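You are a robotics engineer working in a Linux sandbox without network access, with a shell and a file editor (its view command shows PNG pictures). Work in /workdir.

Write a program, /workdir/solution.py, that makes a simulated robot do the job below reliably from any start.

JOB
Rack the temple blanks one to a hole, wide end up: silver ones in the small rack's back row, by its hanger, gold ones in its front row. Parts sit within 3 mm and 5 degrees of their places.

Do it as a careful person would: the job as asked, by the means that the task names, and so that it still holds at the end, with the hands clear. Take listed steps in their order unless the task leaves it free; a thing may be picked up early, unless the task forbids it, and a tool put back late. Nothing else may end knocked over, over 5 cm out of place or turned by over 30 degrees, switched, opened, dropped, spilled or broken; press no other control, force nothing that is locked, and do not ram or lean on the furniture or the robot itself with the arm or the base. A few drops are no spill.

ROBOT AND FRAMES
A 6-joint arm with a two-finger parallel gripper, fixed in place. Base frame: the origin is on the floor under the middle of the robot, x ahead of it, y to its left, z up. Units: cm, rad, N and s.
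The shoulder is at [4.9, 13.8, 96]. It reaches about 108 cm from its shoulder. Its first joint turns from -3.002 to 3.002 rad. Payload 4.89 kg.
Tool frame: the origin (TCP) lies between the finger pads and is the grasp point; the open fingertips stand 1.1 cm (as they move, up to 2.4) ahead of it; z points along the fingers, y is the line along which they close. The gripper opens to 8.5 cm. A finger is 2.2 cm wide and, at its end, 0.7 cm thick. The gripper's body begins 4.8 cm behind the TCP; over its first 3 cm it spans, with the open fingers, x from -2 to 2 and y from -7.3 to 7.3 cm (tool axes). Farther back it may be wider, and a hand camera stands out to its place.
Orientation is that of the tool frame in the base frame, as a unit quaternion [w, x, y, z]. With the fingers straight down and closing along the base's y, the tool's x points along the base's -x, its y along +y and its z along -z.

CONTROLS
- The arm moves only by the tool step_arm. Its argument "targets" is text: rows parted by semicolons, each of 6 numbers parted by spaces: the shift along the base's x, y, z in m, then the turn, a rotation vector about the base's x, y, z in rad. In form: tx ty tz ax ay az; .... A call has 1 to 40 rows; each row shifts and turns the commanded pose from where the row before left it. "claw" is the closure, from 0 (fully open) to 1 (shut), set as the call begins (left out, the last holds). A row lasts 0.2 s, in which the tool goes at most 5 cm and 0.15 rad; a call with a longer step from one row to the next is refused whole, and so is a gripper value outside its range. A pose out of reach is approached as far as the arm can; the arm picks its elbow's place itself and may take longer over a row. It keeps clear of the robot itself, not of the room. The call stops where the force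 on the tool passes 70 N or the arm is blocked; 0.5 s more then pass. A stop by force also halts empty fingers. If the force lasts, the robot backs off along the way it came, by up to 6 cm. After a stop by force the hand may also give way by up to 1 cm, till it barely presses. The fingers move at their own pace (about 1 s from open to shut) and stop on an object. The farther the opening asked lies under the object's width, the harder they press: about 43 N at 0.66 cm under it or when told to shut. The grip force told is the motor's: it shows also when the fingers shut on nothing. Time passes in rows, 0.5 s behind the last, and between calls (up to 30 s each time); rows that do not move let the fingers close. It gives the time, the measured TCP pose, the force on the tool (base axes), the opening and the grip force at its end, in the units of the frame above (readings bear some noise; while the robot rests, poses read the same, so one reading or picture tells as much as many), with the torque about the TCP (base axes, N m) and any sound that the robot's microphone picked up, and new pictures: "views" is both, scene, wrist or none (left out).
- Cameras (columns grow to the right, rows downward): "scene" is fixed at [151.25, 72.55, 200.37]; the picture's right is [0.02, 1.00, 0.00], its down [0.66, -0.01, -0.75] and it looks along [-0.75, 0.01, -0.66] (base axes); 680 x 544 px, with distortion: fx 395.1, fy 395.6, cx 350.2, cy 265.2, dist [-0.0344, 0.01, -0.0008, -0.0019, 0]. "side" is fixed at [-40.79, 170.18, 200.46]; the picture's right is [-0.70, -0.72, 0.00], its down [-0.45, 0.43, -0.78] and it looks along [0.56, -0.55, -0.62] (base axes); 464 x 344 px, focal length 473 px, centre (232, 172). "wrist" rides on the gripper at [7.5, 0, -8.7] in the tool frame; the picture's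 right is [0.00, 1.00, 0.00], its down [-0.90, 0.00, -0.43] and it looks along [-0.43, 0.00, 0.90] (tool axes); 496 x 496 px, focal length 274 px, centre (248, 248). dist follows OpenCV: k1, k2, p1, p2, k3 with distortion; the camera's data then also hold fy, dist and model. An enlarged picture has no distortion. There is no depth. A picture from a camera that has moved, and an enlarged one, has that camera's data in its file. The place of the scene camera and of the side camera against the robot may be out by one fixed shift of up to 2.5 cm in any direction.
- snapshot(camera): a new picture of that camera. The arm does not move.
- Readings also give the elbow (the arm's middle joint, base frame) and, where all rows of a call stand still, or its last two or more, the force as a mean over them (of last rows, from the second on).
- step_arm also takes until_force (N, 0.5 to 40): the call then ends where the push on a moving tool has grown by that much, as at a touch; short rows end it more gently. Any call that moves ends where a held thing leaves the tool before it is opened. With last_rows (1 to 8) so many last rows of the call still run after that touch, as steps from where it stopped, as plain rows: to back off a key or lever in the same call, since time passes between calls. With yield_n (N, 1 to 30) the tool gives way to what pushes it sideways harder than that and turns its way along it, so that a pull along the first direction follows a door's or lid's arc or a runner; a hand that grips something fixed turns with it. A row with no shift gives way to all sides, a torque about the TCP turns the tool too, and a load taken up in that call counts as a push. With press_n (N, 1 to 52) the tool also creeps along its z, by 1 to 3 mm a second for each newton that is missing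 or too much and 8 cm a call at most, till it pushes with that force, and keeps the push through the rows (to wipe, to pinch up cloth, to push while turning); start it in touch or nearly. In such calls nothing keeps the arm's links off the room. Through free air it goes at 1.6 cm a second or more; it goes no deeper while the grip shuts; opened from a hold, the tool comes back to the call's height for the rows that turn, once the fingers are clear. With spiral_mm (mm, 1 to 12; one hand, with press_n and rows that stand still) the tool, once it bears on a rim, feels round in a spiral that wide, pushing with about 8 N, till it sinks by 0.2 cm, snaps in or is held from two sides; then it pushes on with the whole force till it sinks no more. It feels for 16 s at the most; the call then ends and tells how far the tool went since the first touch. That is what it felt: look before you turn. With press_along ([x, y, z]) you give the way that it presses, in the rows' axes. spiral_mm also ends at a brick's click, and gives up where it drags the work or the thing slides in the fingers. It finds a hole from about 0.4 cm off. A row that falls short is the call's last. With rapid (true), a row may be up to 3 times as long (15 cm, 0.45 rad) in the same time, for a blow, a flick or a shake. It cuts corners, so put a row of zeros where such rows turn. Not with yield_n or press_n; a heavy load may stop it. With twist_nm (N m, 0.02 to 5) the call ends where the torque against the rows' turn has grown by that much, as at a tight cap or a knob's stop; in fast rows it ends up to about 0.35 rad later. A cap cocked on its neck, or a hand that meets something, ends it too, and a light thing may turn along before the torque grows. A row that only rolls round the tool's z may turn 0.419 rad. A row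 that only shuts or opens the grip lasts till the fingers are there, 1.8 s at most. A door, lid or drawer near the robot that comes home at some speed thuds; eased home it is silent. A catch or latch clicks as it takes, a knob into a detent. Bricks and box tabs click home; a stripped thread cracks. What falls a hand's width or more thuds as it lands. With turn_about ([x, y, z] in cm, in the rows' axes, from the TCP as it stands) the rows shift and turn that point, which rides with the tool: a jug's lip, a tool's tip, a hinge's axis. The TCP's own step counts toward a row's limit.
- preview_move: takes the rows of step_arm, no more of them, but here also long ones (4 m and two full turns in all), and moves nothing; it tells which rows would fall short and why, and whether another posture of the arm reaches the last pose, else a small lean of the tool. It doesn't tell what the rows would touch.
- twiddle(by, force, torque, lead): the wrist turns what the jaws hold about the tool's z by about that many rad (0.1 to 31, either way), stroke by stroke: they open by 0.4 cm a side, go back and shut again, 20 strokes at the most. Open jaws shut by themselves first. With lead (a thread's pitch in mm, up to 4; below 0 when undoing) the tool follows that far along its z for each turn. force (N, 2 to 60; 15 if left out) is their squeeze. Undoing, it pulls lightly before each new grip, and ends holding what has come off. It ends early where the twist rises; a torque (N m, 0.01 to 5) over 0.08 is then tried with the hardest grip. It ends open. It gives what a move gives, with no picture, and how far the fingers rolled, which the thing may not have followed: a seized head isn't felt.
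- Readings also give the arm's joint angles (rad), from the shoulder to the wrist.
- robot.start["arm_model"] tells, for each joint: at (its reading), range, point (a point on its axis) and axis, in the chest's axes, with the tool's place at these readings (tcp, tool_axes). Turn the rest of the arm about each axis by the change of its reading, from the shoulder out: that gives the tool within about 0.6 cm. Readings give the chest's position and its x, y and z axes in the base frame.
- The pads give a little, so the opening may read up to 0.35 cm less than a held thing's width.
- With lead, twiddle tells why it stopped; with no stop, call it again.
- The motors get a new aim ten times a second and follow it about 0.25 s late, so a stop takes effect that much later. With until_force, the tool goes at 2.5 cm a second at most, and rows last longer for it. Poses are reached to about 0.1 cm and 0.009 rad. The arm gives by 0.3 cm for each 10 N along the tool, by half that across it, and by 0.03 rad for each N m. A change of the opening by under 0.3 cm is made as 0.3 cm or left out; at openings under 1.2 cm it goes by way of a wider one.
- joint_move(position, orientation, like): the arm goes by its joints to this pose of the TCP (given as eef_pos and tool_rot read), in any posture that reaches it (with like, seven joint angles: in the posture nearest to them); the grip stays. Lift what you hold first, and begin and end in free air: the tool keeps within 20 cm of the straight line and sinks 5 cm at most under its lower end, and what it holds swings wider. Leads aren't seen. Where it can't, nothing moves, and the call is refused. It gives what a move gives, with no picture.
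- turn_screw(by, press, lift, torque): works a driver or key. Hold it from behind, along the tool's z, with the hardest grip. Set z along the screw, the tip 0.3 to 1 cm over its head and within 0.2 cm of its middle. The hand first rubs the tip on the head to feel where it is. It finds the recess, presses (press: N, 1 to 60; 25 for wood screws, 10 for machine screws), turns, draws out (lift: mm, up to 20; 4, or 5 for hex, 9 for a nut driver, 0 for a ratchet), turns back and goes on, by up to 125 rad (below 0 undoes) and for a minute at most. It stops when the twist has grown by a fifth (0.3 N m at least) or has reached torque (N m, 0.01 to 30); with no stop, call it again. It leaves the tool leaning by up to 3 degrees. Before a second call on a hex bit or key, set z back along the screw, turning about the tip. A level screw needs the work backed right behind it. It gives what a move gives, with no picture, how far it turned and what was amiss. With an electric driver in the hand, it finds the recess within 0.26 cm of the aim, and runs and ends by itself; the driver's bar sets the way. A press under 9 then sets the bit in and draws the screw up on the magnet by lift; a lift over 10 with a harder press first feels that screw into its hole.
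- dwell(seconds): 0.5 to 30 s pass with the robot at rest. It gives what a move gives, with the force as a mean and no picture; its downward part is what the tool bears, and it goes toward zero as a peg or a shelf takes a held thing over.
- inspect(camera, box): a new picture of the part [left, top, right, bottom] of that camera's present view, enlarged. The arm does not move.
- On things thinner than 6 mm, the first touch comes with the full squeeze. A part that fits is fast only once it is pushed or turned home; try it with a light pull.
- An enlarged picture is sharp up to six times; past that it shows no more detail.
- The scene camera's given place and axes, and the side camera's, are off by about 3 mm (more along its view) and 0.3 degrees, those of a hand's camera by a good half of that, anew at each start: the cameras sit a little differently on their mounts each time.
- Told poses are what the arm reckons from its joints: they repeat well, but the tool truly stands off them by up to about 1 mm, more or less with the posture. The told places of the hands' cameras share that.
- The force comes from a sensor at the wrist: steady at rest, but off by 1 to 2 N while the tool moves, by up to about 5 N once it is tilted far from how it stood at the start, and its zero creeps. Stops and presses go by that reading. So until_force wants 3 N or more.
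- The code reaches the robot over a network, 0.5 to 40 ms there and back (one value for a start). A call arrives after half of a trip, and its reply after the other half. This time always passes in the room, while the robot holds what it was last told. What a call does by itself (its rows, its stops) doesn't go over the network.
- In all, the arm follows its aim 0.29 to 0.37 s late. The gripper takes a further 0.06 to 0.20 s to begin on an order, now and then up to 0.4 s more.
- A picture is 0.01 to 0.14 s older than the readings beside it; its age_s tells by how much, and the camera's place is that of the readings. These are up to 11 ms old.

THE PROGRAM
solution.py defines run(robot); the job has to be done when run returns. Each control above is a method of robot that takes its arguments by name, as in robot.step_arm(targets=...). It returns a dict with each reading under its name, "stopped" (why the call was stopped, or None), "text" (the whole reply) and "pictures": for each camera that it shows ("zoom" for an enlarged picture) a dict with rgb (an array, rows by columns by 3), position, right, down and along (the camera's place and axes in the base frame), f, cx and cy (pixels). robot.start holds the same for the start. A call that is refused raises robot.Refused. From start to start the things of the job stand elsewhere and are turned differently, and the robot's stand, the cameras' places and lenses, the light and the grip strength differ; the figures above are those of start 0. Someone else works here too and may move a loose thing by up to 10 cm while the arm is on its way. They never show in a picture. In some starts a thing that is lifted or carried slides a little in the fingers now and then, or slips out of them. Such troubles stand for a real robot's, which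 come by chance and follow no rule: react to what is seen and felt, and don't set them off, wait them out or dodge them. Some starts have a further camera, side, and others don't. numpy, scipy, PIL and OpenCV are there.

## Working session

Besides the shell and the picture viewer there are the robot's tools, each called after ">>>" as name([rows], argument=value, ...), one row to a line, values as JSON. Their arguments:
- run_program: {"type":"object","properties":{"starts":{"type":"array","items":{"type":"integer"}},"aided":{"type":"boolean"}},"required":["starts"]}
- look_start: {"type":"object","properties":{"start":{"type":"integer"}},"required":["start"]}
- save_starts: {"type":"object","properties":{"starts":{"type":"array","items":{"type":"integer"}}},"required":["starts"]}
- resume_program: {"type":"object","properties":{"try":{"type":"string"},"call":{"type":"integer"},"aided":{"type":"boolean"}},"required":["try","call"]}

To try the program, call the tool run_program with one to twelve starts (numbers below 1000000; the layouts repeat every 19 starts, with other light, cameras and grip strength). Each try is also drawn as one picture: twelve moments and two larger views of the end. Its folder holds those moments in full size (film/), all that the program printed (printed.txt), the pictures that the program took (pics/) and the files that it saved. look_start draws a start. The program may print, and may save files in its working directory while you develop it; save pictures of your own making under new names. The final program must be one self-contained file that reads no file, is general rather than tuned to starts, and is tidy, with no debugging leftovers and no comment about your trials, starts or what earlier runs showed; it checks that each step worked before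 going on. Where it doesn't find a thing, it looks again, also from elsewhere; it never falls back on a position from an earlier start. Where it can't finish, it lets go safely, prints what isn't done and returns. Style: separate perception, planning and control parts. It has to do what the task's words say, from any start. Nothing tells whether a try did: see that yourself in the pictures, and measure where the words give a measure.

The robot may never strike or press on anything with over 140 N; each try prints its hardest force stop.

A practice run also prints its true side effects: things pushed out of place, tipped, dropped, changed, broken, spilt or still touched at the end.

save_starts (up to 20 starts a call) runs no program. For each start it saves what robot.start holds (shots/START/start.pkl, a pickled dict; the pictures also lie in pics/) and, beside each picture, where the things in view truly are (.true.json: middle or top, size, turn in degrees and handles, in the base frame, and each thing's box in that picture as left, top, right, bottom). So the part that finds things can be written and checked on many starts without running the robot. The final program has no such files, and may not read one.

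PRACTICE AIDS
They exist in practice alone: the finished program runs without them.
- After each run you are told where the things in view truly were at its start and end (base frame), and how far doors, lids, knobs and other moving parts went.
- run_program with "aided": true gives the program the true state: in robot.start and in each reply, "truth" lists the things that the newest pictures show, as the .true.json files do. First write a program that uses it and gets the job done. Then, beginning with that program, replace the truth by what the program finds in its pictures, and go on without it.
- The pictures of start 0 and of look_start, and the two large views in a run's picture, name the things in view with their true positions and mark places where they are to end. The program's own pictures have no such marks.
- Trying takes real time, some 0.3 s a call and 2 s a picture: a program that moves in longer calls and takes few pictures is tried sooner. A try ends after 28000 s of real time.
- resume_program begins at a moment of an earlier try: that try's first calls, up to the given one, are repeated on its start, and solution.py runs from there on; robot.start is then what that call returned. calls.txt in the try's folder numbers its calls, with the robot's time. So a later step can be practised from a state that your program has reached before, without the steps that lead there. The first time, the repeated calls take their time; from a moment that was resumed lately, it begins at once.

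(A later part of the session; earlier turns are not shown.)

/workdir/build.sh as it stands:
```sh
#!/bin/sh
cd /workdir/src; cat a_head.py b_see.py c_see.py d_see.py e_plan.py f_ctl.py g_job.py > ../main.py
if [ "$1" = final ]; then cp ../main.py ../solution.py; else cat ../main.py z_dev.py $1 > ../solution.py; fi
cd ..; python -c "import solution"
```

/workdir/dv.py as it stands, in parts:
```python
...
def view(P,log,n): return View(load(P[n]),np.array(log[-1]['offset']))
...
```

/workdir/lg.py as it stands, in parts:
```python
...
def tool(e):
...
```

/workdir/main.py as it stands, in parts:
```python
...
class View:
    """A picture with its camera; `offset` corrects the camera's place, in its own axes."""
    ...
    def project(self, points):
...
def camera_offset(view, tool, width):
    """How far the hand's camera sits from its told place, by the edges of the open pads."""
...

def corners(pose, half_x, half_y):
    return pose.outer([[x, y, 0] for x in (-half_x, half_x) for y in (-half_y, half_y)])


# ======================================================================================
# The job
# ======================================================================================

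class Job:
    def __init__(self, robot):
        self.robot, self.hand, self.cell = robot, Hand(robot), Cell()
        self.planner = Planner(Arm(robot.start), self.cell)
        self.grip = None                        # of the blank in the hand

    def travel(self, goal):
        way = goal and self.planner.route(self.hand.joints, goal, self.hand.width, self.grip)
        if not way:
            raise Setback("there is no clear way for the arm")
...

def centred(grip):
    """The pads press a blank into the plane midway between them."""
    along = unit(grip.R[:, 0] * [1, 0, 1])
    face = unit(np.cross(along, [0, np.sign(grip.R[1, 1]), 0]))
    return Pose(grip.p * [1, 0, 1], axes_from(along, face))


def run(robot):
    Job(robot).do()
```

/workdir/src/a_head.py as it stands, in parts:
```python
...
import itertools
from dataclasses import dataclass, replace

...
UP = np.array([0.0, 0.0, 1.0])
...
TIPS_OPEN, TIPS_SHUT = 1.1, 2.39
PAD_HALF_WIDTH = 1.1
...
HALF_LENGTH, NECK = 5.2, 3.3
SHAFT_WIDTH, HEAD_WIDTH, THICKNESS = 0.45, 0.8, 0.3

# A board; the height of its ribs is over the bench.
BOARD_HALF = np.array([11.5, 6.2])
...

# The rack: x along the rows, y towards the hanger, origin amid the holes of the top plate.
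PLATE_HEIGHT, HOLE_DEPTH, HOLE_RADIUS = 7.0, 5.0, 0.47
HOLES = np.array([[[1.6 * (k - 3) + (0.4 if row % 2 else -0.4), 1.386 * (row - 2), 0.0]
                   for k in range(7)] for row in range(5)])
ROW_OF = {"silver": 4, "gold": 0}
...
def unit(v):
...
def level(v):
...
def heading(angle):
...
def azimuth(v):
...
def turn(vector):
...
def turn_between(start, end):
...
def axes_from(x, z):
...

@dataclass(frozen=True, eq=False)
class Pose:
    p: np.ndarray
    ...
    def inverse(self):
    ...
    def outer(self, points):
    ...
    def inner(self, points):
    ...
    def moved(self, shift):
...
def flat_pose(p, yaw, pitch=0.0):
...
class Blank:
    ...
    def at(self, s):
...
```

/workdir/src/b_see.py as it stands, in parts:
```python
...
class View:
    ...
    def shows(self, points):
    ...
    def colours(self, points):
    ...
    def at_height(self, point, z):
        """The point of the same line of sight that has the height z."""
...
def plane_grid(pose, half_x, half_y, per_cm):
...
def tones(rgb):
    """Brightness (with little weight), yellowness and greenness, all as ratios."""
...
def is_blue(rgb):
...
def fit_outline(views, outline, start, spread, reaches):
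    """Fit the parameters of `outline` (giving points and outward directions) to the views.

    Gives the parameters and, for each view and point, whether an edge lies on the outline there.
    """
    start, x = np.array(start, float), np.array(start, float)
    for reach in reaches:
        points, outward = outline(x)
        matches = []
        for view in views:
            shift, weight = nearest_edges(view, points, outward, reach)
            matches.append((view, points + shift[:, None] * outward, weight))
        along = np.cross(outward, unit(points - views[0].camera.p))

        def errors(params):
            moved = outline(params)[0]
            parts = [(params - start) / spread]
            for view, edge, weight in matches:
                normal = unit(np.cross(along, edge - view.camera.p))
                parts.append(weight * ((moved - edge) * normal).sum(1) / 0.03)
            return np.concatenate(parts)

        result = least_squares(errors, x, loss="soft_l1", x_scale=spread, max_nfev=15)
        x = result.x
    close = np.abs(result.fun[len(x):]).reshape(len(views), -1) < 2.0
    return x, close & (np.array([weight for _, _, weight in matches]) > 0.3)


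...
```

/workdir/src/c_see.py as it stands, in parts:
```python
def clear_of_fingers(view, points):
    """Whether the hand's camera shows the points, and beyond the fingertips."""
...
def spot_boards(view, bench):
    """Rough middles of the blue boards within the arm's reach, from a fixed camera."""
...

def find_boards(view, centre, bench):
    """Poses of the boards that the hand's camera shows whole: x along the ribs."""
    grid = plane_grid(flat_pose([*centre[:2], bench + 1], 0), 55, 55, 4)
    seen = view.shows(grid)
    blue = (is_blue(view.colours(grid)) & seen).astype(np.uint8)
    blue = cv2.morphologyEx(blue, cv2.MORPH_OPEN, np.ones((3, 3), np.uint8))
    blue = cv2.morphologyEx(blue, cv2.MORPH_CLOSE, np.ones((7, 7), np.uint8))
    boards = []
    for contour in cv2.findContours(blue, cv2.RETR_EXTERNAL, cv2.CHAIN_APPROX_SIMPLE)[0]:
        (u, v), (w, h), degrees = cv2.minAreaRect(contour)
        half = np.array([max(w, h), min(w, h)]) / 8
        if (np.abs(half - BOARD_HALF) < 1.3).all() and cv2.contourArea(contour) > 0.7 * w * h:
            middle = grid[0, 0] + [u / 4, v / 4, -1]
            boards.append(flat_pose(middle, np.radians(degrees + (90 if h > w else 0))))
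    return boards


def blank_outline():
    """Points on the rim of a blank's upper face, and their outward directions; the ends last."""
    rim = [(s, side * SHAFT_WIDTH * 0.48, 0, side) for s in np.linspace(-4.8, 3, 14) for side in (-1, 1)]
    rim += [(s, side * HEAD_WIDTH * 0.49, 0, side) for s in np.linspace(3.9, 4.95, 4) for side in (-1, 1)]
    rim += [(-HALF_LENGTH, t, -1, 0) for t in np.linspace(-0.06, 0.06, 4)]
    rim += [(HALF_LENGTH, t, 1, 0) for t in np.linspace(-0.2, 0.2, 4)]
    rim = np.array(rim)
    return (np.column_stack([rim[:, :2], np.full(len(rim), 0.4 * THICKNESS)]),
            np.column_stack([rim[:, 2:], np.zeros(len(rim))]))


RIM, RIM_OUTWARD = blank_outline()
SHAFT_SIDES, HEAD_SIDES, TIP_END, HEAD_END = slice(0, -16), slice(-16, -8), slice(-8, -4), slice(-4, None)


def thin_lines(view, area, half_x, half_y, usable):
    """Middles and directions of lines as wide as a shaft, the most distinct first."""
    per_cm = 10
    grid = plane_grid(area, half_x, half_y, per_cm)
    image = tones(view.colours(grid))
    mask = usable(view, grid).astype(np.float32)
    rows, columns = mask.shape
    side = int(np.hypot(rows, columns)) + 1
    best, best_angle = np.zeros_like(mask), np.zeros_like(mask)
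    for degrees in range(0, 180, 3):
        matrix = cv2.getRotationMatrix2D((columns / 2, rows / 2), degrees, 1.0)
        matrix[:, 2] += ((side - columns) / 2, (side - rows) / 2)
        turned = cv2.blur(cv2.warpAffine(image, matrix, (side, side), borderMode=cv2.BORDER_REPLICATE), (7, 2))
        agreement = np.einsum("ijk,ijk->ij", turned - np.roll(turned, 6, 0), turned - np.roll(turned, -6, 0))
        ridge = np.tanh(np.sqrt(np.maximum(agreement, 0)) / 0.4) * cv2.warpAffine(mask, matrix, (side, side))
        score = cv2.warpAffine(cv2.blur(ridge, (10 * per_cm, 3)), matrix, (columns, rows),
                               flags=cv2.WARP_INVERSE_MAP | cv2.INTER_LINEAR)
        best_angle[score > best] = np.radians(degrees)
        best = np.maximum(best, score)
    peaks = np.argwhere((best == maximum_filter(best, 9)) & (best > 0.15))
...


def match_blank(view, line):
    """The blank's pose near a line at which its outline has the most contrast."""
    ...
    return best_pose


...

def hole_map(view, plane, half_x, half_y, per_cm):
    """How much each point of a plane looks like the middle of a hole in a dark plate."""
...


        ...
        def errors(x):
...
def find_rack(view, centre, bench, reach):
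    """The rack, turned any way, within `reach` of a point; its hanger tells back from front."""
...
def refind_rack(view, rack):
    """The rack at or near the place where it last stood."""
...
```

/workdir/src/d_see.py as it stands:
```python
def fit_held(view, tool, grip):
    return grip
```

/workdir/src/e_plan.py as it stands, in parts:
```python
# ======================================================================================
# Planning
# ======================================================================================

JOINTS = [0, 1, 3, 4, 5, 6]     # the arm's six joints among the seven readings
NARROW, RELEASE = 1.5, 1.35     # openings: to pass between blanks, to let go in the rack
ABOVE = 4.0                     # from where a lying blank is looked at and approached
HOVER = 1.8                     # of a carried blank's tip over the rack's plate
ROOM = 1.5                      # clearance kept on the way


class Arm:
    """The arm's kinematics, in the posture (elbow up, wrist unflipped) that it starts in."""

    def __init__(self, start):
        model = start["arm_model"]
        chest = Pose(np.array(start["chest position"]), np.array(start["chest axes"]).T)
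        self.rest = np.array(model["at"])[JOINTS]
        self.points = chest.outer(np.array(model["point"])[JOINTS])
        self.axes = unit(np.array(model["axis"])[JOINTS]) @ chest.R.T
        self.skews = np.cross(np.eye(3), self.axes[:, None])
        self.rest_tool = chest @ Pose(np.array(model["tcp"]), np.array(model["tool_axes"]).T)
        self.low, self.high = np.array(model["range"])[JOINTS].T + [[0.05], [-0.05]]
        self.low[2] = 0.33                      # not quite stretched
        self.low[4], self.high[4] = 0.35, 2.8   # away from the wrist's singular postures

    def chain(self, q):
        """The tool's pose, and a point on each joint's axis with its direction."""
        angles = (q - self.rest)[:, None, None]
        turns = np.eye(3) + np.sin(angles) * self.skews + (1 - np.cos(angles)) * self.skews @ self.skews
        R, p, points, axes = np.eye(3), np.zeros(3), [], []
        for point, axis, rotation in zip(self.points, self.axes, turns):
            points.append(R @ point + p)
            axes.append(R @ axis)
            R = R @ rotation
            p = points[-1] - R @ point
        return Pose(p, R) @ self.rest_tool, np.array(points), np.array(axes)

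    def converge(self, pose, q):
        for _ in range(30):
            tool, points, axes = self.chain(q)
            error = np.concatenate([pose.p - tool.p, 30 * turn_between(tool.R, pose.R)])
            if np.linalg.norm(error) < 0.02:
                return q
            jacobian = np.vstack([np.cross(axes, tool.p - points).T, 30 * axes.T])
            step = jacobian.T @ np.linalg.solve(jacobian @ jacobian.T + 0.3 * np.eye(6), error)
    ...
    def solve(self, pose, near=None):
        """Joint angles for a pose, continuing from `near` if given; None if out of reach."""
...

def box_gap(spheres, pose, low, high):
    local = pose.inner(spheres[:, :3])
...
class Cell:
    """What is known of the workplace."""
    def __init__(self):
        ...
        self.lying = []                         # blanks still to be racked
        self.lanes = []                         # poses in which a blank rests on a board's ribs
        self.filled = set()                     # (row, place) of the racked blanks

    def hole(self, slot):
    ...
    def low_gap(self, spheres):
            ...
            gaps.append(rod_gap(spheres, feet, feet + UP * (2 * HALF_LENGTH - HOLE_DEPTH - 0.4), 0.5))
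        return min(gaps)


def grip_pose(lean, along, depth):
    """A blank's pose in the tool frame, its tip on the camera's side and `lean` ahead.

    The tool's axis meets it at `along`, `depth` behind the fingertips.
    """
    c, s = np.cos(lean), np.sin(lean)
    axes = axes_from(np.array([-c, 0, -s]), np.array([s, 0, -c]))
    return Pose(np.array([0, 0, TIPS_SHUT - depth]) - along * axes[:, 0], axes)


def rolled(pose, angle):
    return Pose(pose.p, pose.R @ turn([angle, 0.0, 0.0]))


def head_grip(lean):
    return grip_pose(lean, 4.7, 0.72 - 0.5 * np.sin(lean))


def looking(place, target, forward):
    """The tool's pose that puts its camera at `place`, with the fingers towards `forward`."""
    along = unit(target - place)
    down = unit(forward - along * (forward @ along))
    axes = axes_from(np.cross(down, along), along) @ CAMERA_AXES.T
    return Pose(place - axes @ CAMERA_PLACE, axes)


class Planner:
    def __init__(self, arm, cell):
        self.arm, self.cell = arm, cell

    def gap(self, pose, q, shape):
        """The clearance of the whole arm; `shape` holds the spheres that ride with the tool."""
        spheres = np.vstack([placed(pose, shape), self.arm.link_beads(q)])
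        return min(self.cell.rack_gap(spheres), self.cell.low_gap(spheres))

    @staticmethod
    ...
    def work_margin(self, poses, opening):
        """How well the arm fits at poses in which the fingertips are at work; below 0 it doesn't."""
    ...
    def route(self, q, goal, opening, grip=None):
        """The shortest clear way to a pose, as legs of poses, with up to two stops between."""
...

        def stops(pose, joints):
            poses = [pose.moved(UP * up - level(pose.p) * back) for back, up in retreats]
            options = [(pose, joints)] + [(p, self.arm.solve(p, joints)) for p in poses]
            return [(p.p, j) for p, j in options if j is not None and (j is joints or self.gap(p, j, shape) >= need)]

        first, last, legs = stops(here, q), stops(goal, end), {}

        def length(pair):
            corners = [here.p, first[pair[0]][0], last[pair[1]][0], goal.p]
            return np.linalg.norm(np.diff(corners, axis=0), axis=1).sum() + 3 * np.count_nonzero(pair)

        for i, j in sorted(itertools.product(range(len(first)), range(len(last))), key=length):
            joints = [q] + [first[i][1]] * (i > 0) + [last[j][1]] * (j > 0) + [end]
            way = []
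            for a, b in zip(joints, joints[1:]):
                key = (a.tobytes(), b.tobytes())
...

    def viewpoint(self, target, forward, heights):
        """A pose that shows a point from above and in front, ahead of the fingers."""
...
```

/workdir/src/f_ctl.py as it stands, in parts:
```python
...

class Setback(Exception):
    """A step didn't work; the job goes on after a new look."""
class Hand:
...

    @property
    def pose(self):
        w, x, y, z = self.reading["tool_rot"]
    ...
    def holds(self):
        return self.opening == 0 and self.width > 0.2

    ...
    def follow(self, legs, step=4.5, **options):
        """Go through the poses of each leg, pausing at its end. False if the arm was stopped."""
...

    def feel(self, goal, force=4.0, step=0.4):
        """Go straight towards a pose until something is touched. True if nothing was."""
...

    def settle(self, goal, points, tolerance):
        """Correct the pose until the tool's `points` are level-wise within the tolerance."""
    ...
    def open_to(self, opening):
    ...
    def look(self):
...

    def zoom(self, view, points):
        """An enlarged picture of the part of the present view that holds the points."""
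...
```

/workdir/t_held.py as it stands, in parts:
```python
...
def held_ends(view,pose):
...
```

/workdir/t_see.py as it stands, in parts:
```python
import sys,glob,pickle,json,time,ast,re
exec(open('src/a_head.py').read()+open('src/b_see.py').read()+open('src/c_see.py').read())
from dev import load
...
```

```bash
cd /workdir && mkdir -p old && cp src/* old/ && rm src/x_rel.py && python - <<'E'
import re
def sub(path,a,b):
    s=open(path).read(); assert s.count(a)==1,(path,a,s.count(a)); open(path,'w').write(s.replace(a,b))
def between(path,a,b,new):
    s=open(path).read(); i=s.index(a); j=s.index(b,i) if b else len(s); open(path,'w').write(s[:i]+new+s[j:])
A='src/a_head.py'
between(A,'# A board; the height','# The rack: x','''# A board: x along its two ribs, y towards the side on which the wide ends lie, origin on the bench.
BOARD_HALF = np.array([11.5, 6.2])
BASE_HEIGHT, RIB_HEIGHT = 0.8, 1.95
RIBS, RIB_HALF_WIDTH = (-3.7, 2.8), 0.4
ON_RIBS = RIB_HEIGHT + THICKNESS / 2
BETWEEN_RIBS = -0.7             # the point of a blank on a board that lies midway between the ribs

''')
between(A,'@dataclass(frozen=True, eq=False)\nclass Blank',None,'''def corners(pose, half_x, half_y):
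    return pose.outer([[x, y, 0] for x in (-half_x, half_x) for y in (-half_y, half_y)])


def along(pose, s):
    """Points on the x axis of a pose."""
    return pose.outer(np.multiply.outer(s, [1.0, 0.0, 0.0]))


@dataclass(frozen=True, eq=False)
class Blank:
    """Its pose has x towards the wide end and z through the flat of it."""
    pose: Pose
    colour: str


''')
sub('src/b_see.py','''        along = np.cross(outward, unit(points - views[0].camera.p))
''','''        tangent = np.cross(outward, unit(points - views[0].camera.p))
''')
sub('src/b_see.py','np.cross(along, edge - view.camera.p)','np.cross(tangent, edge - view.camera.p)')
C='src/c_see.py'
between(C,'def find_boards','def blank_outline','''def find_boards(view, centre, bench):
    """Poses of the boards that the hand's camera shows whole, but for a half turn."""
    per_cm = 8
    grid = plane_grid(flat_pose([*centre[:2], bench + BASE_HEIGHT / 2], 0), 30, 30, per_cm)
    blue = (is_blue(view.colours(grid)) & view.shows(grid)).astype(np.uint8)
    blue = cv2.morphologyEx(blue, cv2.MORPH_OPEN, np.ones((5, 5), np.uint8))
    blue = cv2.morphologyEx(blue, cv2.MORPH_CLOSE, np.ones((13, 13), np.uint8))
    boards = []
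    for contour in cv2.findContours(blue, cv2.RETR_EXTERNAL, cv2.CHAIN_APPROX_SIMPLE)[0]:
        (u, v), (w, h), degrees = cv2.minAreaRect(contour)
        half = np.array([max(w, h), min(w, h)]) / (2 * per_cm)
        if (np.abs(half - BOARD_HALF) < 0.9).all() and cv2.contourArea(contour) > 0.7 * w * h:
            middle = grid[0, 0] + [u / per_cm, v / per_cm, -BASE_HEIGHT / 2]
            boards.append(flat_pose(middle, np.radians(degrees + (90 if h > w else 0))))
    return boards


''')
between(C,'def match_blank','def hole_map','''def outline_contrast(view, rims, outward):
    """How distinct each of several outlines is in the picture."""
    inside, outside = (tones(view.colours(rims + k * outward)) for k in (-0.12, 0.12))
    return np.sqrt(np.minimum(np.linalg.norm(inside - outside, axis=-1), 0.6)).mean(1)


def most_distinct(view, poses):
    rims = np.array([pose.outer(RIM) for pose in poses])
    return poses[outline_contrast(view, rims, np.array([RIM_OUTWARD @ pose.R.T for pose in poses])).argmax()]


def match_blank(view, line, aside=0.16):
    """The blank's pose near a line, either way round, at which its outline is most distinct."""
    shifts = np.array([[s, t, 0] for s in np.arange(-2.4, 2.41, 0.1) for t in np.arange(-aside, aside + 0.01, 0.08)])
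    poses = []
    for angle in np.radians([-2, -1, 0, 1, 2, 178, 179, 180, 181, 182]):
        pose = Pose(line.p, line.R @ turn(UP * angle))
        score = outline_contrast(view, pose.outer(shifts[:, None] + RIM), RIM_OUTWARD @ pose.R.T)
        poses.append(Pose(pose.outer(shifts[score.argmax()]), pose.R))
    return most_distinct(view, poses)


def fit_blank(views, pose, height_spread, pitch_spread=1e-3):
    """A lying blank's pose fitted to its edges, or None where the edges aren't a blank's."""
    def outline(x):
        guess = flat_pose(x[:3], x[3], x[4])
        return guess.outer(RIM), RIM_OUTWARD @ guess.R.T

    start = [*pose.p, azimuth(pose.R[:, 0]), np.arcsin(pose.R[2, 0])]
    x, on_edge = fit_outline(views, outline, start, np.array([1, 1, height_spread, 0.1, pitch_spread]),
                             (0.2, 0.16, 0.14))
    shaft, head, tip, top = (on_edge[-1, part].mean() for part in (SHAFT_SIDES, HEAD_SIDES, TIP_END, HEAD_END))
    return flat_pose(x[:3], x[3], x[4]) if shaft > 0.6 and head >= 0.5 and max(tip, top) >= 0.5 else None


def fit_in_depth(first, second, pose, heights):
    """The true height and slope of a blank that the first view shows at `pose`, by a second view."""
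    tip, top = along(pose, [-HALF_LENGTH, HALF_LENGTH])
    trials = []
    for z, rise in itertools.product(heights, np.arange(-3, 3.1, 0.15)):
        end = first.at_height(top, z)
        axis = unit(end - first.at_height(tip, z - rise))
        trials.append(flat_pose(end - HALF_LENGTH * axis, azimuth(axis), np.arcsin(axis[2])))
    return fit_blank([first, second], most_distinct(second, trials), 0.5, 0.1)


def metal_of(view, pose):
    """'gold' or 'silver' by a blank's colour; None for any other. A glare can hide the gold."""
    face = [[[s, t, THICKNESS / 2] for s in np.linspace(-4.6, 4.8, 40)] for t in (-0.1, 0, 0.1)]
    rgb = view.colours(pose.outer(face)).reshape(-1, 3)
    _, yellow, green = tones(rgb).T
    if np.percentile(yellow, 80) > 0.33:
        yellowest = yellow >= np.percentile(yellow, 70)
        return "gold" if 0.1 < np.median(green[yellowest] / yellow[yellowest]) < 1.5 else None
    if np.median(yellow) > -0.24 and abs(np.median(green)) < 0.12 and np.percentile(rgb, 75) > 70:
        return "silver"
    return None


def find_blanks(view, area, half):
    """The blanks that lie in a square area, each taken to be at about the area's height."""
    blanks = []
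    for line in thin_lines(view, area, half)[:70]:
        if not metal_of(view, line) or any(on_axis(blank.pose, line) for blank in blanks):
            continue
        pose = fit_blank([view], match_blank(view, line), 0.15)
        colour = pose and metal_of(view, pose)
        if colour and not any(on_axis(blank.pose, pose) for blank in blanks):
            blanks.append(Blank(pose, colour))
    return blanks


def on_axis(pose, line):
    s, t, _ = pose.inner(line.p)
    return abs(s) < 7 and abs(t) < 0.6 and abs(pose.R[:, 0] @ line.R[:, 0]) > 0.97


''')
sub(C,'def thin_lines(view, area, half_x, half_y, usable):','def thin_lines(view, area, half):')
sub(C,'''    grid = plane_grid(area, half_x, half_y, per_cm)
    image''','''    grid = plane_grid(area, half, half, per_cm)
    image''')
sub(C,'mask = usable(view, grid)','mask = clear_of_fingers(view, grid)')
open('src/d_see.py','w').write('''def held_ends(view, pose):
    """Where along a held blank's expected axis its tip and its wide end appear."""
    step = 0.02
    s = np.arange(-7.0, 6.5, step)

    def shade(*offsets):
        strip = pose.outer([[[x, t, 0.0] for x in s] for t in offsets])
        return gaussian_filter1d(np.log(view.colours(strip).mean(0) + 40), 0.04 / step, axis=0)

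    middle = shade(-0.08, 0, 0.08)
    jump = np.pad(np.linalg.norm(middle[10:] - middle[:-10], axis=1), 5)
    distinct = np.min([np.linalg.norm(middle - shade(0.36 * side, 0.42 * side), axis=1) for side in (-1, 1)], 0)
    like_shaft = np.minimum(distinct / 0.25, 1) - 0.5 - 2 * np.clip(jump / 0.25 - 0.6, 0, 2)
    shaft = np.flatnonzero(s < NECK - 0.8)
    run = np.cumsum(like_shaft[shaft][::-1])[::-1] * step
    tip = 8 + (run[16:] + 0.5 * np.minimum(jump[shaft][8:-8], 0.8)).argmax()
    tip += jump[tip - 6:tip + 7].argmax() - 6
    return s[tip], s[np.where(s > NECK + 0.9, jump, 0).argmax()]


def fit_held(view, tool, grip):
    """The pose in the tool frame of a blank held by its wide end, which may have slid and turned."""
    pose = tool @ grip
    tip, top = along(pose, np.subtract(held_ends(view, pose), ENDS_SEEN_AHEAD))
    sight = unit(tip - view.camera.p)
    nearest = view.camera.p + sight * ((top - view.camera.p) @ sight)
    tip = nearest + sight * np.sqrt(max(4 * HALF_LENGTH ** 2 - np.sum((top - nearest) ** 2), 0))
    axis = unit(top - tip)
    return centred(tool.inverse() @ Pose((top + tip) / 2, axes_from(axis, unit(np.cross(axis, pose.R[:, 1])))))


''')
sub(C,"SHAFT_SIDES, HEAD_SIDES","ENDS_SEEN_AHEAD = (0.08, 0.04)  # of their true places, for the tip and the wide end of a held blank\nSHAFT_SIDES, HEAD_SIDES") if False else None
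sub(C,"slice(-8, -4), slice(-4, None)\n","slice(-8, -4), slice(-4, None)\nENDS_SEEN_AHEAD = (0.08, 0.04)  # how far up a held blank's axis its rounded ends appear to be\n")
sub(A,'''@dataclass(frozen=True, eq=False)
class Blank''','''def centred(grip):
    """The pads press a blank into the plane midway between them."""
    axis = unit(grip.R[:, 0] * [1, 0, 1])
    return Pose(grip.p * [1, 0, 1], axes_from(axis, unit(np.cross(axis, [0, np.sign(grip.R[1, 1]), 0]))))


@dataclass(frozen=True, eq=False)
class Blank''')
E
```

```text
(no output)
```

```bash
cd /workdir && cat > ed.py <<'E'
def sub(path,a,b):
    path='src/'+path; s=open(path).read(); assert s.count(a)==1,(path,a,s.count(a)); open(path,'w').write(s.replace(a,b))
def between(path,a,b,new):
    path='src/'+path; s=open(path).read(); assert s.count(a)==1,(path,a,s.count(a)); i=s.index(a); j=s.index(b,i) if b else len(s); open(path,'w').write(s[:i]+new+s[j:])
E
python - <<'E'
from ed import *
sub('a_head.py','''def centred(grip):''','''def within(points, pose, half_x, half_y, top=np.inf):
    """Which points lie in a rectangle about a pose, and under `top`."""
    x, y, z = np.moveaxis(pose.inner(points), -1, 0)
    return (np.abs(x) < half_x) & (np.abs(y) < half_y) & (z < top)


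def leaning(upright, tip, top):
    """A blank whose ends stand off from those of an upright one, each by (edgewise, flatwise)."""
    tip, top = np.array([-HALF_LENGTH, *tip]), np.array([HALF_LENGTH, *top])
    axis = unit(top - tip)
    return upright @ Pose((tip + top) / 2, axes_from(axis, unit(np.cross(axis, [0, 1, 0]))))


def centred(grip):''')
between('c_see.py','def blank_outline','ENDS_SEEN_AHEAD','''def blank_outline(shaft_from):
    """Points on the rim of a blank's upper face, and their outward directions; the ends last."""
    rim = [(s, side * SHAFT_WIDTH * 0.48, 0, side) for s in np.linspace(shaft_from, 3, 14) for side in (-1, 1)]
    rim += [(s, side * HEAD_WIDTH * 0.49, 0, side) for s in np.linspace(3.9, 4.95, 4) for side in (-1, 1)]
    rim += [(-HALF_LENGTH, t, -1, 0) for t in np.linspace(-0.06, 0.06, 4)]
    rim += [(HALF_LENGTH, t, 1, 0) for t in np.linspace(-0.2, 0.2, 4)]
    rim = np.array(rim)
    return (np.column_stack([rim[:, :2], np.full(len(rim), 0.4 * THICKNESS)]),
            np.column_stack([rim[:, 2:], np.zeros(len(rim))]))


RIM, RIM_OUTWARD = blank_outline(-4.8)
SHAFT_SIDES, HEAD_SIDES, TIP_END, HEAD_END = slice(0, -16), slice(-16, -8), slice(-8, -4), slice(-4, None)
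''')
open('src/d_see.py','a').write('''def fit_standing(view, upright):
    """How a racked blank stands off from `upright`: its middle edgewise, its top edgewise and flatwise.

    Seen from above and in front of its flat. None if there is no blank.
    """
    rim, outward = blank_outline(0.4)
    rim[TIP_END], outward[TIP_END] = rim[HEAD_END] * [1, 0.5, 1], outward[HEAD_END]
    rim[-8:, 2] *= -1

    def outline(x):
        guess = leaning(upright, (2 * x[0] - x[1], 0), x[1:])
        return guess.outer(rim), outward @ guess.R.T

    trials = list(itertools.product((-0.26, -0.13, 0, 0.13, 0.26), np.arange(-1.1, 1.11, 0.1), np.arange(-1.4, 1.41, 0.1)))
    score = outline_contrast(view, *map(np.array, zip(*map(outline, trials))))
    x, on_edge = fit_outline([view], outline, trials[score.argmax()], np.full(3, 0.3), (0.14, 0.1))
    return x if on_edge.mean() > 0.55 else None


''')
P='e_plan.py'
between(P,'JOINTS = ','class Arm','''JOINTS = [0, 1, 3, 4, 5, 6]     # the arm's six joints among the seven readings
NARROW, RELEASE = 1.5, 1.35     # openings: to pass between blanks, to let go in the rack
ABOVE = 4.0                     # from where a lying blank is looked at and approached
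HOVER = 1.8                     # of a carried blank's tip over the rack's plate
ROOM = 1.5                      # clearance kept on the way
SLACK = 0.25                    # clearance kept beside the fingertips
DEEP, SHALLOW = 0.8, 0.1        # how far the fingertips go under a shaft's middle
EDGEWISE = -0.52                # a racked blank's top, when its edge leans on the hole's rim


''')
sub(P,'''        for _ in range(30):
            tool, points, axes = self.chain(q)
            error = np.concatenate([pose.p - tool.p, 30 * turn_between(tool.R, pose.R)])
            if np.linalg.norm(error) < 0.02:
                return q
''','''        errors = [np.inf] * 3
        while len(errors) < 33:
            tool, points, axes = self.chain(q)
            error = np.concatenate([pose.p - tool.p, 30 * turn_between(tool.R, pose.R)])
            errors.append(np.linalg.norm(error))
            if errors[-1] < 0.02:
                return q
            if errors[-1] > 0.97 * errors[-4]:
                break
''')
sub(P,'''def box_gap(spheres''','''FINGERTIPS = np.array(list(itertools.product(
    np.linspace(-PAD_HALF_WIDTH, PAD_HALF_WIDTH, 7), np.outer((-1, 1), (0.25, 0.75, 1.1, 1.45)).ravel(),
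    TIPS_SHUT - np.array([0, 0.7, 1.4]))))      # the space that they sweep in shutting from NARROW


def box_gap(spheres''')
sub(P,'''        self.lanes = []                         # poses in which a blank rests on a board's ribs
        self.filled = set()                     # (row, place) of the racked blanks
''','''        self.filled = {}                        # (row, place) of each racked blank: its swing
''')
sub(P,'''        return min(gaps)


def grip_pose''','''        return min(gaps)

    def obstructs(self, points, besides):
        """Whether any point is in the bench, a board or a lying blank besides the given one."""
        blocks = [(board, *BOARD_HALF, BASE_HEIGHT) for board in self.boards]
        blocks += [(board.moved(board.R[:, 1] * y), BOARD_HALF[0], RIB_HALF_WIDTH, RIB_HEIGHT)
                   for board in self.boards for y in RIBS]
        blocks += [(blank.pose, HALF_LENGTH, HEAD_WIDTH / 2, THICKNESS / 2)
                   for blank in self.lying if blank is not besides]
        return points[:, 2].min() < self.bench or any(
            within(points, pose, x + SLACK, y + SLACK, top).any() for pose, x, y, top in blocks)

    def covered(self, blank):
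        """Whether another blank lies across it."""
        for other in self.lying:
            points = along(other.pose, np.linspace(-HALF_LENGTH, HALF_LENGTH, 27))
            crossing = points[within(points, blank.pose, HALF_LENGTH + SLACK, HEAD_WIDTH)]
            if other is not blank and len(crossing) and blank.pose.inner(crossing)[:, 2].mean() > 0:
                return True
        return False

    def lane(self, board, x, angle):
        """The pose of a blank laid across a board's ribs."""
        return board @ flat_pose([x, np.mean(RIBS), ON_RIBS], angle) @ flat_pose([-BETWEEN_RIBS, 0, 0], 0)

    def on_ribs(self, pose):
        """Whether a blank seen at this pose lies squarely across the ribs of a board."""
        between = along(pose, BETWEEN_RIBS)
        return any(within(between, board.moved(board.R[:, 1] * np.mean(RIBS)), BOARD_HALF[0] - 0.7, 0.6)
                   and abs(pose.R[:, 0] @ board.R[:, 0]) < 0.25 for board in self.boards)

    def exposure(self, points):
        """How bad a fall would be from each point: onto the rack, or nearer to the bench's edge."""
        front = min([self.rack.inner(corners(board, *BOARD_HALF))[:, 1].min() for board in self.boards] + [-14])
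        return 2.0 * within(points, self.rack, 9, 6.5) + np.maximum(front - self.rack.inner(points)[:, 1], 0)


def grip_pose''')
between(P,'def grip_pose','def looking','''def grip_pose(lean, s, sink):
    """A blank's pose in the tool frame, its tip on the camera's side and `lean` ahead.

    The tool's axis meets it at `s`; the fingertips' lowest corners go `sink` beyond its middle.
    """
    cos, sin = np.cos(lean), np.sin(lean)
    axes = axes_from(np.array([-cos, 0, -sin]), np.array([sin, 0, -cos]))
    depth = (sink - PAD_HALF_WIDTH * abs(sin)) / cos
    return Pose(np.array([0, 0, TIPS_SHUT - depth]) - s * axes[:, 0], axes)


def rolled(pose, angle):
    return Pose(pose.p, pose.R @ turn([angle, 0.0, 0.0]))


@dataclass(frozen=True)
class Take:
    """A way to take a lying blank; with `roll` the hand comes from its side."""
    grip: Pose
    roll: float = 0.0
    shallow: bool = False

    def tool(self, pose):
        return rolled(pose, self.roll) @ self.grip.inverse()


@dataclass(frozen=True)
class Racking:
    """A way to put a blank into a slot: its flat is turned by `swing` from the rack's front."""
    slot: tuple
    grip: Pose
    swing: float
    standoff: float


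''')
between(P,'''        def stops(pose, joints):''','''        for i, j in sorted''','''        def stops(pose, joints):
            poses = [pose.moved(UP * up - level(pose.p) * back) for back, up in retreats]
            options = [(pose, joints)] + [(p, self.arm.solve(p, joints)) for p in poses]
            return [(p, j) for p, j in options if j is not None and (j is joints or self.gap(p, j, shape) >= need)]

        first, last, legs = stops(here, q), stops(goal, end), {}

        def cost(pair):
            bends = [(pose @ grip if grip else pose).p for pose in (here, first[pair[0]][0], last[pair[1]][0], goal)]
            total = 3 * np.count_nonzero(pair)
            for a, b in zip(bends, bends[1:]):
                total += np.linalg.norm(b - a) * (1 + (self.cell.exposure(np.linspace(a, b, 20)).mean() if grip else 0))
            return total

''')
sub(P,'key=length','key=cost')
between(P,'    def viewpoint',None,'''    def viewpoint(self, target, forward, opening, heights, slants=(0.3, 0.45, 0.6, 0.8, 1.0, 1.3)):
        """A pose that shows a point from above and in front, ahead of the fingers; or None."""
        shape = self.shape(opening)
        for slant, height in itertools.product(slants, heights):
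            place = target + height * (UP - slant * forward)
            pose = looking(place, place + turn(np.cross(forward, UP) * 0.2) @ (target - place), forward)
            q = self.arm.solve(pose)
            if q is not None and self.gap(pose, q, shape) > ROOM:
                return pose
        return None

    def upright(self, slot, swing):
        forward = self.cell.rack.R @ np.array([np.sin(swing), np.cos(swing), 0.0])
        return Pose(self.cell.hole(slot) + UP * (HALF_LENGTH - HOLE_DEPTH), axes_from(UP, -forward))

    def seat(self, slot, swing):
        """Where a blank is let go. It can't stand free, and edgewise it has the least way to fall."""
        return leaning(self.upright(slot, swing), (0, 0), (EDGEWISE, 0))

    def hover(self, racking):
        """The tool's pose from which the held blank and the rack are looked at."""
        seat = self.seat(racking.slot, racking.swing)
        return (seat @ racking.grip.inverse()).moved(UP * (HOLE_DEPTH + HOVER) + seat.R[:, 2] * racking.standoff)

    def racking(self, slot, grip):
        """How a blank so held can go into a slot, or None.

        The hand comes slantwise from the row's empty end, so that its fingers end short of the
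        neighbour.
        """
        swings = (50, 46, 42) if slot[0] == ROW_OF["silver"] else (55, 50, 46, 60, 42)
        for swing in np.radians(swings):
            seat = self.seat(slot, swing)
            low = seat @ grip.inverse()
            poses = [low.moved(UP * (HOLE_DEPTH + HOVER)), low.moved(UP * 3.5), low, low.moved(seat.R[:, 2] * 2.5)]
            if self.work_margin(poses, RELEASE) < 0:
                continue
            for standoff in (6.0, 3.0, 0.0):
                racking = Racking(slot, grip, swing, standoff)
                hover = self.hover(racking)
                q = self.arm.solve(hover)
                if q is not None and self.gap(hover, q, self.shape(HEAD_WIDTH, grip)) > 0.7:
                    return racking
        return None

    def rackings(self, slot):
        """The ways into a slot, one for each lean of a grip on the wide end."""
        ways = [self.racking(slot, grip_pose(lean, 4.7, 0.92)) for lean in np.radians((25, 28, 22, 31, 19, 35))]
        return [way for way in ways if way]

    def fits(self, tool, blank):
        """Whether the hand can come down to this pose round a blank."""
        failed = any(np.allclose(tool.p, pose.p, atol=0.4) and np.allclose(tool.R, pose.R, atol=0.04)
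                     for pose in self.failed)
        return (not failed and not self.cell.obstructs(tool.outer(FINGERTIPS), blank)
                and self.work_margin([tool.moved(UP * ABOVE), tool], NARROW) >= 0)

    def direct(self, pose, rackings, blank):
        """The first racking whose grip also takes a blank lying at this pose, or None."""
        return next((way for way in rackings if self.fits(Take(way.grip).tool(pose), blank)), None)

    def places(self, rackings, blank):
        """Free poses on the boards from which the blank could be racked, the nearest first."""
        others = [along(other.pose, np.linspace(-5, 5, 11)) for other in self.cell.lying if other is not blank]
        others, places = np.reshape(others, (-1, 3)), []
        for skew, board, side, x in itertools.product((0, 7, -7, 12, -12), self.cell.boards, (90, -90), range(-10, 11)):
            lane = self.cell.lane(board, x, np.radians(side + skew))
            known = any(np.linalg.norm(lane.p - place.p) < 2.5 and lane.R[:, 0] @ place.R[:, 0] > 0 for place in places)
            if not known and not within(others, lane, 8, 2.1).any() and self.direct(lane, rackings, blank):
                places.append(lane)
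        return sorted(places, key=lambda place: np.linalg.norm(place.p - blank.pose.p))

    def place_for(self, grip, places, blank):
        return next((place for place in places if self.fits(place @ grip.inverse(), blank)), None)

    def staging(self, blank, rackings):
        """How to take a blank by its shaft, and where to lay it so that it can be racked; or None."""
        places = self.places(rackings, blank)
        for sink, s, roll, lean, flip in itertools.product(
                (DEEP, SHALLOW), (-0.4, 0.8, -2.0), np.radians((0, 12, -12, 24, -24)),
                np.radians((0, -10, 10, -20, 20, -30, 30, -40, 40)), (0.0, np.pi)):
            grip = grip_pose(lean, 0.0, sink) @ flat_pose([0, 0, 0], flip) @ flat_pose([-s, 0, 0], 0)
            take = Take(grip, roll, sink == SHALLOW)
            place = self.fits(take.tool(blank.pose), blank) and self.place_for(grip, places, blank)
            if place:
                return take, place
        return None


''')
sub(P,'''        self.arm, self.cell = arm, cell
''','''        self.arm, self.cell = arm, cell
        self.failed = []                        # tool poses at which taking a blank didn't work
''')
sub('a_head.py','from dataclasses import dataclass, replace','from dataclasses import dataclass')
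open('src/f_ctl.py','w').write(open('old/f_ctl.py').read())
F='f_ctl.py'
between(F,'class Setback','    @property\n    def width','''def tool_pose(reading):
    w, x, y, z = reading["tool_rot"]
    return Pose(np.array(reading["eef_pos"]), Rotation.from_quat([x, y, z, w]).as_matrix())


class Hand:
    """The robot's controls, in terms of poses."""

    def __init__(self, robot):
        self.robot, self.reading = robot, robot.start
        self.offset = np.zeros(3)               # of the hand's camera from its told place
        self.opening = robot.start["width"]     # as last ordered

    @property
    def pose(self):
        return tool_pose(self.reading)

    @property
    def joints(self):
        return np.array(self.reading["joint angles"])[JOINTS]

''')
sub(F,'self.width > 0.2','self.width > 0.15')
between(F,'    def feel','    def settle','''    def lower(self, goal, beyond=0.0, short=0.2):
        """Go down to a pose, or `beyond` it until a touch. False if held up more than `short` over it."""
        for _ in range(4):
            height, held = self.pose.p[2], self.holds()
            self.line(goal.moved(-UP * beyond), 0.4, until_force=3.5)
            if self.pose.p[2] < goal.p[2] + short:
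                return True
            if height - self.pose.p[2] < 0.25 or held != self.holds():
                break
        return False

    def rise(self, height):
        return self.line(self.pose.moved(UP * height))

''')
between(F,'    def zoom',None,'''    def zoom(self, points):
        """An enlarged picture of the part of the hand camera's view that holds the points."""
        start = self.robot.start
        view = View(start["pictures"]["wrist"], self.offset)
        uv = np.clip(view.project(tool_pose(start).outer(self.pose.inner(points))), 0, view.size)
        side = int(np.clip(np.ptp(uv, axis=0).max(), view.size.min() / 6, view.size.min()))
        left, top = np.clip((uv.min(0) + uv.max(0) - side) / 2, 0, view.size - side).astype(int).tolist()
        reply = self.robot.inspect(camera="wrist", box=[left, top, left + side, top + side])
        return View(reply["pictures"]["zoom"], self.offset)


''')
open('src/g_job.py','w').write('''# ======================================================================================
# The job
# ======================================================================================

MOST_STEPS, MOST_SETBACKS = 250, 40
SCAN_HALF = 14.0                # of the square that one look at the bench takes in


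class Setback(Exception):
    """A step didn't work; the job goes on after a new look."""


class Job:
    def __init__(self, robot):
        self.robot, self.hand, self.cell = robot, Hand(robot), Cell()
        self.planner = Planner(Arm(robot.start), self.cell)
        self.held = self.grip = None            # the blank in the hand, as it lay, and its pose there
        self.rack_known = False
        self.doubts = []                        # spots to be looked at before going on
        self.looked = []                        # spots that have been looked at
        self.search = None                      # spots left to be searched for a missing blank

    def travel(self, goal):
        hand = self.hand
        way = goal and self.planner.route(hand.joints, goal, hand.width, self.grip)
        if not way:
            raise Setback("there is no clear way for the arm")
        arrived = hand.follow(way) and np.linalg.norm(hand.pose.p - goal.p) < 1.0
        self.check_hold()
        if not arrived:
            self.rack_known = False
            raise Setback("the arm was stopped on its way")

    def check_hold(self):
        if self.held and not self.hand.holds():
            self.doubts.append((self.hand.pose @ self.grip).p)
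            self.held = self.grip = self.search = None
            self.hand.open_to(NARROW)
            raise Setback("a blank slipped out of the fingers")

    # ---- looking ----

    def rack_targets(self):
        """Where to look for the rack: where it stood, by the boards in the fixed cameras, all over."""
        seen = [spot_boards(View(picture), self.cell.bench)
                for name, picture in self.robot.start["pictures"].items() if name != "wrist"]
        last = [self.cell.rack.p - UP * PLATE_HEIGHT] if self.cell.rack else []
        pairs = [np.mean(spots, 0) for spots in seen if len(spots) == 2 and np.linalg.norm(spots[0] - spots[1]) < 65]
        sweep = [75 * heading(angle) + UP * self.cell.bench for angle in np.radians((0, 40, -40, 80, -80))]
        return last + pairs + [spot for spots in seen for spot in spots] + sweep

    def locate_rack(self):
        hand, cell = self.hand, self.cell
        for target in self.rack_targets():
            pose = self.planner.viewpoint(target, level(target), hand.width, (44, 48))
            if pose is None:
                continue
            self.travel(pose)
            view = hand.look()
            rack = find_rack(view, target, cell.bench, 30)
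            offset = rack and (hand.offset if cell.rack else camera_offset(view, hand.pose, hand.width))
            if offset is None:
                continue
            hand.offset = offset
            rack = find_rack(hand.zoom(corners(rack, 10, 10)), rack.p, cell.bench, 3)
            if rack:
                if cell.rack is None:
                    cell.bench = rack.p[2] - PLATE_HEIGHT
                    self.doubts += spot_boards(view, cell.bench)
                    hand.open_to(NARROW)
                cell.rack, self.rack_known = rack, True
                return
        raise Setback("the rack was not found")

    def update_rack(self, view):
        cell = self.cell
        rack = refind_rack(view, cell.rack)
        if rack is None or np.linalg.norm(rack.p - cell.rack.p) > 1.0:
            self.rack_known = False
            raise Setback("the rack is not where it was")
        cell.rack = rack

    def look_from(self, spot, angles, heights):
        """Go to where a spot shows, from the first possible side; `angles` are from the rack's front."""
        for angle in angles:
            forward = turn(UP * angle) @ self.cell.rack.R[:, 1]
            pose = self.planner.viewpoint(spot, forward, self.hand.width, heights)
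            if pose:
                self.travel(pose)
                return True
        return False

    def note_boards(self, view, spot, blanks):
        cell = self.cell
        for board in find_boards(view, spot, cell.bench):
            earlier = [old for old in cell.boards if np.linalg.norm(old.p - board.p) < 15]
            hints = [old.R[:, 1] for old in earlier] or [
                blank.pose.R[:, 0] for blank in blanks if within(blank.pose.p, board, *BOARD_HALF)]
            if hints:
                flip = np.pi * (np.sum(hints, 0) @ board.R[:, 1] < 0)
                cell.boards = [old for old in cell.boards if old not in earlier] + [board @ flat_pose([0, 0, 0], flip)]

    def place_stray(self, first, blank):
        """The true pose of a blank that doesn't lie squarely on the ribs, by a second look; or None."""
        cell, pose = self.cell, blank.pose
        aside = abs(pose.R[:, 1] @ (first.camera.p - pose.p)) > 6
        ahead = azimuth(cell.rack.R.T @ pose.R[:, 1]) - np.pi / 2
        side = np.pi * (pose.R[:, 1] @ (first.camera.p - pose.p) < 0)
        angles = [ahead + side + k for k in (0, 0.6, -0.6)] + [ahead + side + np.pi + k for k in (0, 0.6, -0.6)]
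        if not self.look_from(pose.p, angles, (22, 28, 34)):
            return None
        heights = pose.p[2] + np.arange(-2.1, 1.6, 0.15)
        pose = fit_in_depth(first, self.hand.zoom(corners(pose, 8, 4)), pose, heights)
        return pose and Blank(pose, blank.colour)

    def scan(self, spot):
        """Renew what is known of the boards and the lying blanks round a spot."""
        hand, cell = self.hand, self.cell
        area = Pose(np.array([*spot[:2], cell.bench + ON_RIBS]), cell.rack.R)
        repeats = sum(np.linalg.norm(area.p - earlier) < 6 for earlier in self.looked)
        self.looked.append(area.p)
        if not self.look_from(area.p, np.roll((0, 0.6, -0.6), -repeats), (28, 34, 42)):
            return
        whole, close = hand.look(), hand.zoom(corners(area, SCAN_HALF, SCAN_HALF))
        found = find_blanks(close, area, SCAN_HALF)
        self.note_boards(whole, area.p, found)
        if within(cell.rack.p, area, SCAN_HALF, SCAN_HALF):
            found += find_blanks(close, cell.rack.moved(UP * THICKNESS / 2), 10)
        found = [blank if cell.on_ribs(blank.pose) else self.place_stray(close, blank) for blank in found]
        found = [blank for blank in found if blank]
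        cell.lying = found + [old for old in cell.lying
                              if not any(on_axis(old.pose, new.pose) for new in found)
                              and not (within(old.pose.p, area, 9, 9) and clear_of_fingers(close, old.pose.p))]

    def search_on(self):
        """Choose the next spot at which to search for a missing blank. False if there is none left."""
        if self.search is None:
            grid = [self.cell.rack.outer([x, y, 0]) for y in (-12, 4, -26, 20) for x in (0, -18, 18, -36, 36)]
            self.search = 2 * (self.looked[-1:] + [board.p for board in self.cell.boards]) + grid
        if self.search:
            self.doubts.append(self.search.pop(0))
        return bool(self.doubts)

    # ---- handling ----

    def confirm(self, blank):
        """Look at a blank from just above it, and renew its record."""
        view = self.hand.look()
        self.cell.lying.remove(blank)
        pose = fit_blank([view], match_blank(view, blank.pose, 0.4), 0.15)
        if pose is None:
            self.doubts.append(blank.pose.p)
            raise Setback("a blank is not where it was")
        self.cell.lying.append(Blank(pose, "gold" if metal_of(view, pose) == "gold" else blank.colour))
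        return self.cell.lying[-1]

    def pick(self, planned, take):
        hand, planner = self.hand, self.planner
        self.travel(take.tool(planned.pose).moved(UP * ABOVE))
        blank = self.confirm(planned)
        goal = take.tool(blank.pose)
        if blank.colour != planned.colour or not np.allclose(goal.R, hand.pose.R, atol=0.2):
            raise Setback("a blank is not as it seemed")
        if np.linalg.norm(blank.pose.p - planned.pose.p) > 0.4:
            if not planner.fits(goal, blank):
                raise Setback("a blank is not where it was")
            hand.line(goal.moved(UP * 2.5))
        if hand.lower(goal, beyond=0.3 * take.shallow, short=0.15 if take.shallow else 0.25):
            if not take.shallow:
                hand.settle(goal, [[0, 0, TIPS_SHUT]], 0.2)
            hand.open_to(0)
        if not hand.holds() or hand.width > HEAD_WIDTH + 0.15:
            hand.open_to(NARROW)
            hand.rise(ABOVE)
            planner.failed.append(goal)
            self.doubts.append(blank.pose.p)
            raise Setback("a blank could not be gripped")
        self.cell.lying.remove(blank)
        self.held, self.grip = blank, centred(hand.pose.inverse() @ rolled(blank.pose, take.roll))
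        hand.rise(ABOVE)
        self.check_hold()

    def lay(self, place):
        hand = self.hand
        goal = place @ self.grip.inverse()
        self.travel(goal.moved(UP * ABOVE))
        arrived = hand.lower(goal, beyond=0.05, short=0.3)
        self.check_hold()
        pose = hand.pose @ self.grip
        hand.open_to(NARROW)
        if arrived:
            self.cell.lying.append(Blank(flat_pose([*pose.p[:2], place.p[2]], azimuth(pose.R[:, 0])), self.held.colour))
        else:
            self.doubts.append(place.p)
        self.held = self.grip = None
        hand.rise(ABOVE)

    def put_down(self):
        """Lay the blank in the hand on a board, or else where it came from."""
        slot = self.next_slot(self.held.colour)
        places = self.planner.places(self.planner.rackings(slot), self.held) if slot else []
        self.lay(self.planner.place_for(self.grip, places, None) or self.held.pose)

    def check_grip(self, view, tolerance):
        """The held blank's pose in the tool frame as the view shows it, if it has barely slipped."""
        grip = fit_held(view, self.hand.pose, self.grip)
        slip = np.linalg.norm(along(grip, -HALF_LENGTH) - along(self.grip, -HALF_LENGTH))
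        if slip > tolerance:
            self.grip = grip if slip < 6 else self.grip
            raise Setback("a blank has turned in the fingers")
        return grip

    def set_down(self, seat):
        """Lower the held blank onto the floor of its hole, again if it doesn't lean as it should."""
        hand = self.hand
        goal = seat @ self.grip.inverse()
        for attempt in range(4):
            if attempt:
                hand.rise(0.6)
            if not hand.lower(goal, beyond=0.6):
                self.check_hold()
                hand.line(goal.moved(UP * (HOLE_DEPTH + HOVER)))
                raise Setback("a blank did not go into its hole")
            tip, top = seat.inner(along(hand.pose @ self.grip, [-HALF_LENGTH, HALF_LENGTH]))
            if abs(tip[1]) < 0.09 and abs(top[1]) < 0.15 and abs(tip[2]) < 0.12 and abs(top[2] - tip[2]) < 0.15:
                return

    def insert(self, racking):
        hand, planner = self.hand, self.planner
        self.travel(planner.hover(racking))
        view = hand.look()
        self.update_rack(view)
        self.check_grip(view, 1.5)
        colour = metal_of(view, hand.pose @ self.grip)
        if colour not in (None, self.held.colour):
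            self.held = Blank(self.held.pose, colour)
            raise Setback("a blank is not as it seemed")
        seat = planner.seat(racking.slot, racking.swing)
        over = seat.moved(UP * (HOLE_DEPTH + 0.7))
        hand.line(over @ self.grip.inverse())
        self.check_hold()
        self.grip = self.check_grip(hand.zoom(corners(hand.pose @ self.grip, 7, 1)), 0.45)
        hand.settle(over @ self.grip.inverse(), along(self.grip, [-HALF_LENGTH, HALF_LENGTH]), 0.1)
        self.set_down(seat)
        self.check_hold()
        hand.open_to(RELEASE)
        self.held = self.grip = None
        self.cell.filled[racking.slot] = racking.swing
        hand.line(hand.pose.moved(seat.R[:, 2] * 4 + UP), step=1.0)

    def check_row(self, slot):
        cell, planner = self.cell, self.planner
        upright = planner.upright(slot, cell.filled[slot])
        self.travel(planner.viewpoint(along(upright, 2.0), -upright.R[:, 2], self.hand.width, (15, 18), (1.1, 0.9, 1.4)))
        view = self.hand.zoom(np.vstack([corners(cell.rack, 6, 3.5), corners(cell.rack.moved(UP * 6), 6, 3.5)]))
        self.update_rack(view)
        return view

    # ---- the order of work ----

    def next_slot(self, colour):
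        slots = [(ROW_OF[colour], place) for place in reversed(range(HOLES.shape[1]))]
        return next((slot for slot in slots if slot not in self.cell.filled), None)

    def work_on(self, colour, slot):
        """Rack a blank, or lay one ready for it. False if none of the colour can be taken."""
        cell, planner = self.cell, self.planner
        blanks = sorted((b for b in cell.lying if b.colour == colour), key=lambda b: np.linalg.norm(b.pose.p))
        blanks = [blank for blank in blanks if not cell.covered(blank)] or blanks
        rackings = planner.rackings(slot) if blanks else []
        for blank in blanks:
            racking = planner.direct(blank.pose, rackings, blank)
            if racking:
                self.pick(blank, Take(racking.grip))
                self.insert(racking)
                planner.failed.clear()
                self.check_row(slot)
                return True
        for blank in blanks:
            staging = rackings and planner.staging(blank, rackings)
            if staging:
                take, place = staging
                self.pick(blank, take)
                self.lay(place)
                return True
        return False

    def step(self):
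        """Do the next thing. False if there is nothing left that can be done."""
        if self.held:
            self.put_down()
        elif not self.rack_known:
            self.locate_rack()
        elif self.doubts:
            self.scan(self.doubts.pop(0))
        else:
            slots = {colour: self.next_slot(colour) for colour in ROW_OF}
            return any(self.work_on(colour, slot) or self.search_on() for colour, slot in slots.items() if slot)
        return True

    def let_go(self):
        """Put what is still held on whatever is under it, and draw the hand clear."""
        hand = self.hand
        if hand.holds():
            hand.lower(hand.pose.moved(UP * (self.cell.bench - hand.pose.p[2])))
            hand.open_to(NARROW)
            hand.rise(ABOVE)

    def report(self):
        for colour, row in ROW_OF.items():
            empty = sum((row, place) not in self.cell.filled for place in range(HOLES.shape[1]))
            print(f"Not done: {empty} holes of the {colour} row are empty." if empty else f"The {colour} row is full.")

    def do(self):
        setbacks = 0
        for _ in range(MOST_STEPS):
            try:
                if setbacks >= MOST_SETBACKS or not self.step():
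                    break
            except (Setback, self.robot.Refused) as setback:
                setbacks += 1
                print(f"Setback: {setback}.")
        self.let_go()
        self.report()


def run(robot):
    Job(robot).do()
''')
E
./build.sh
```

```text
(no output)
```

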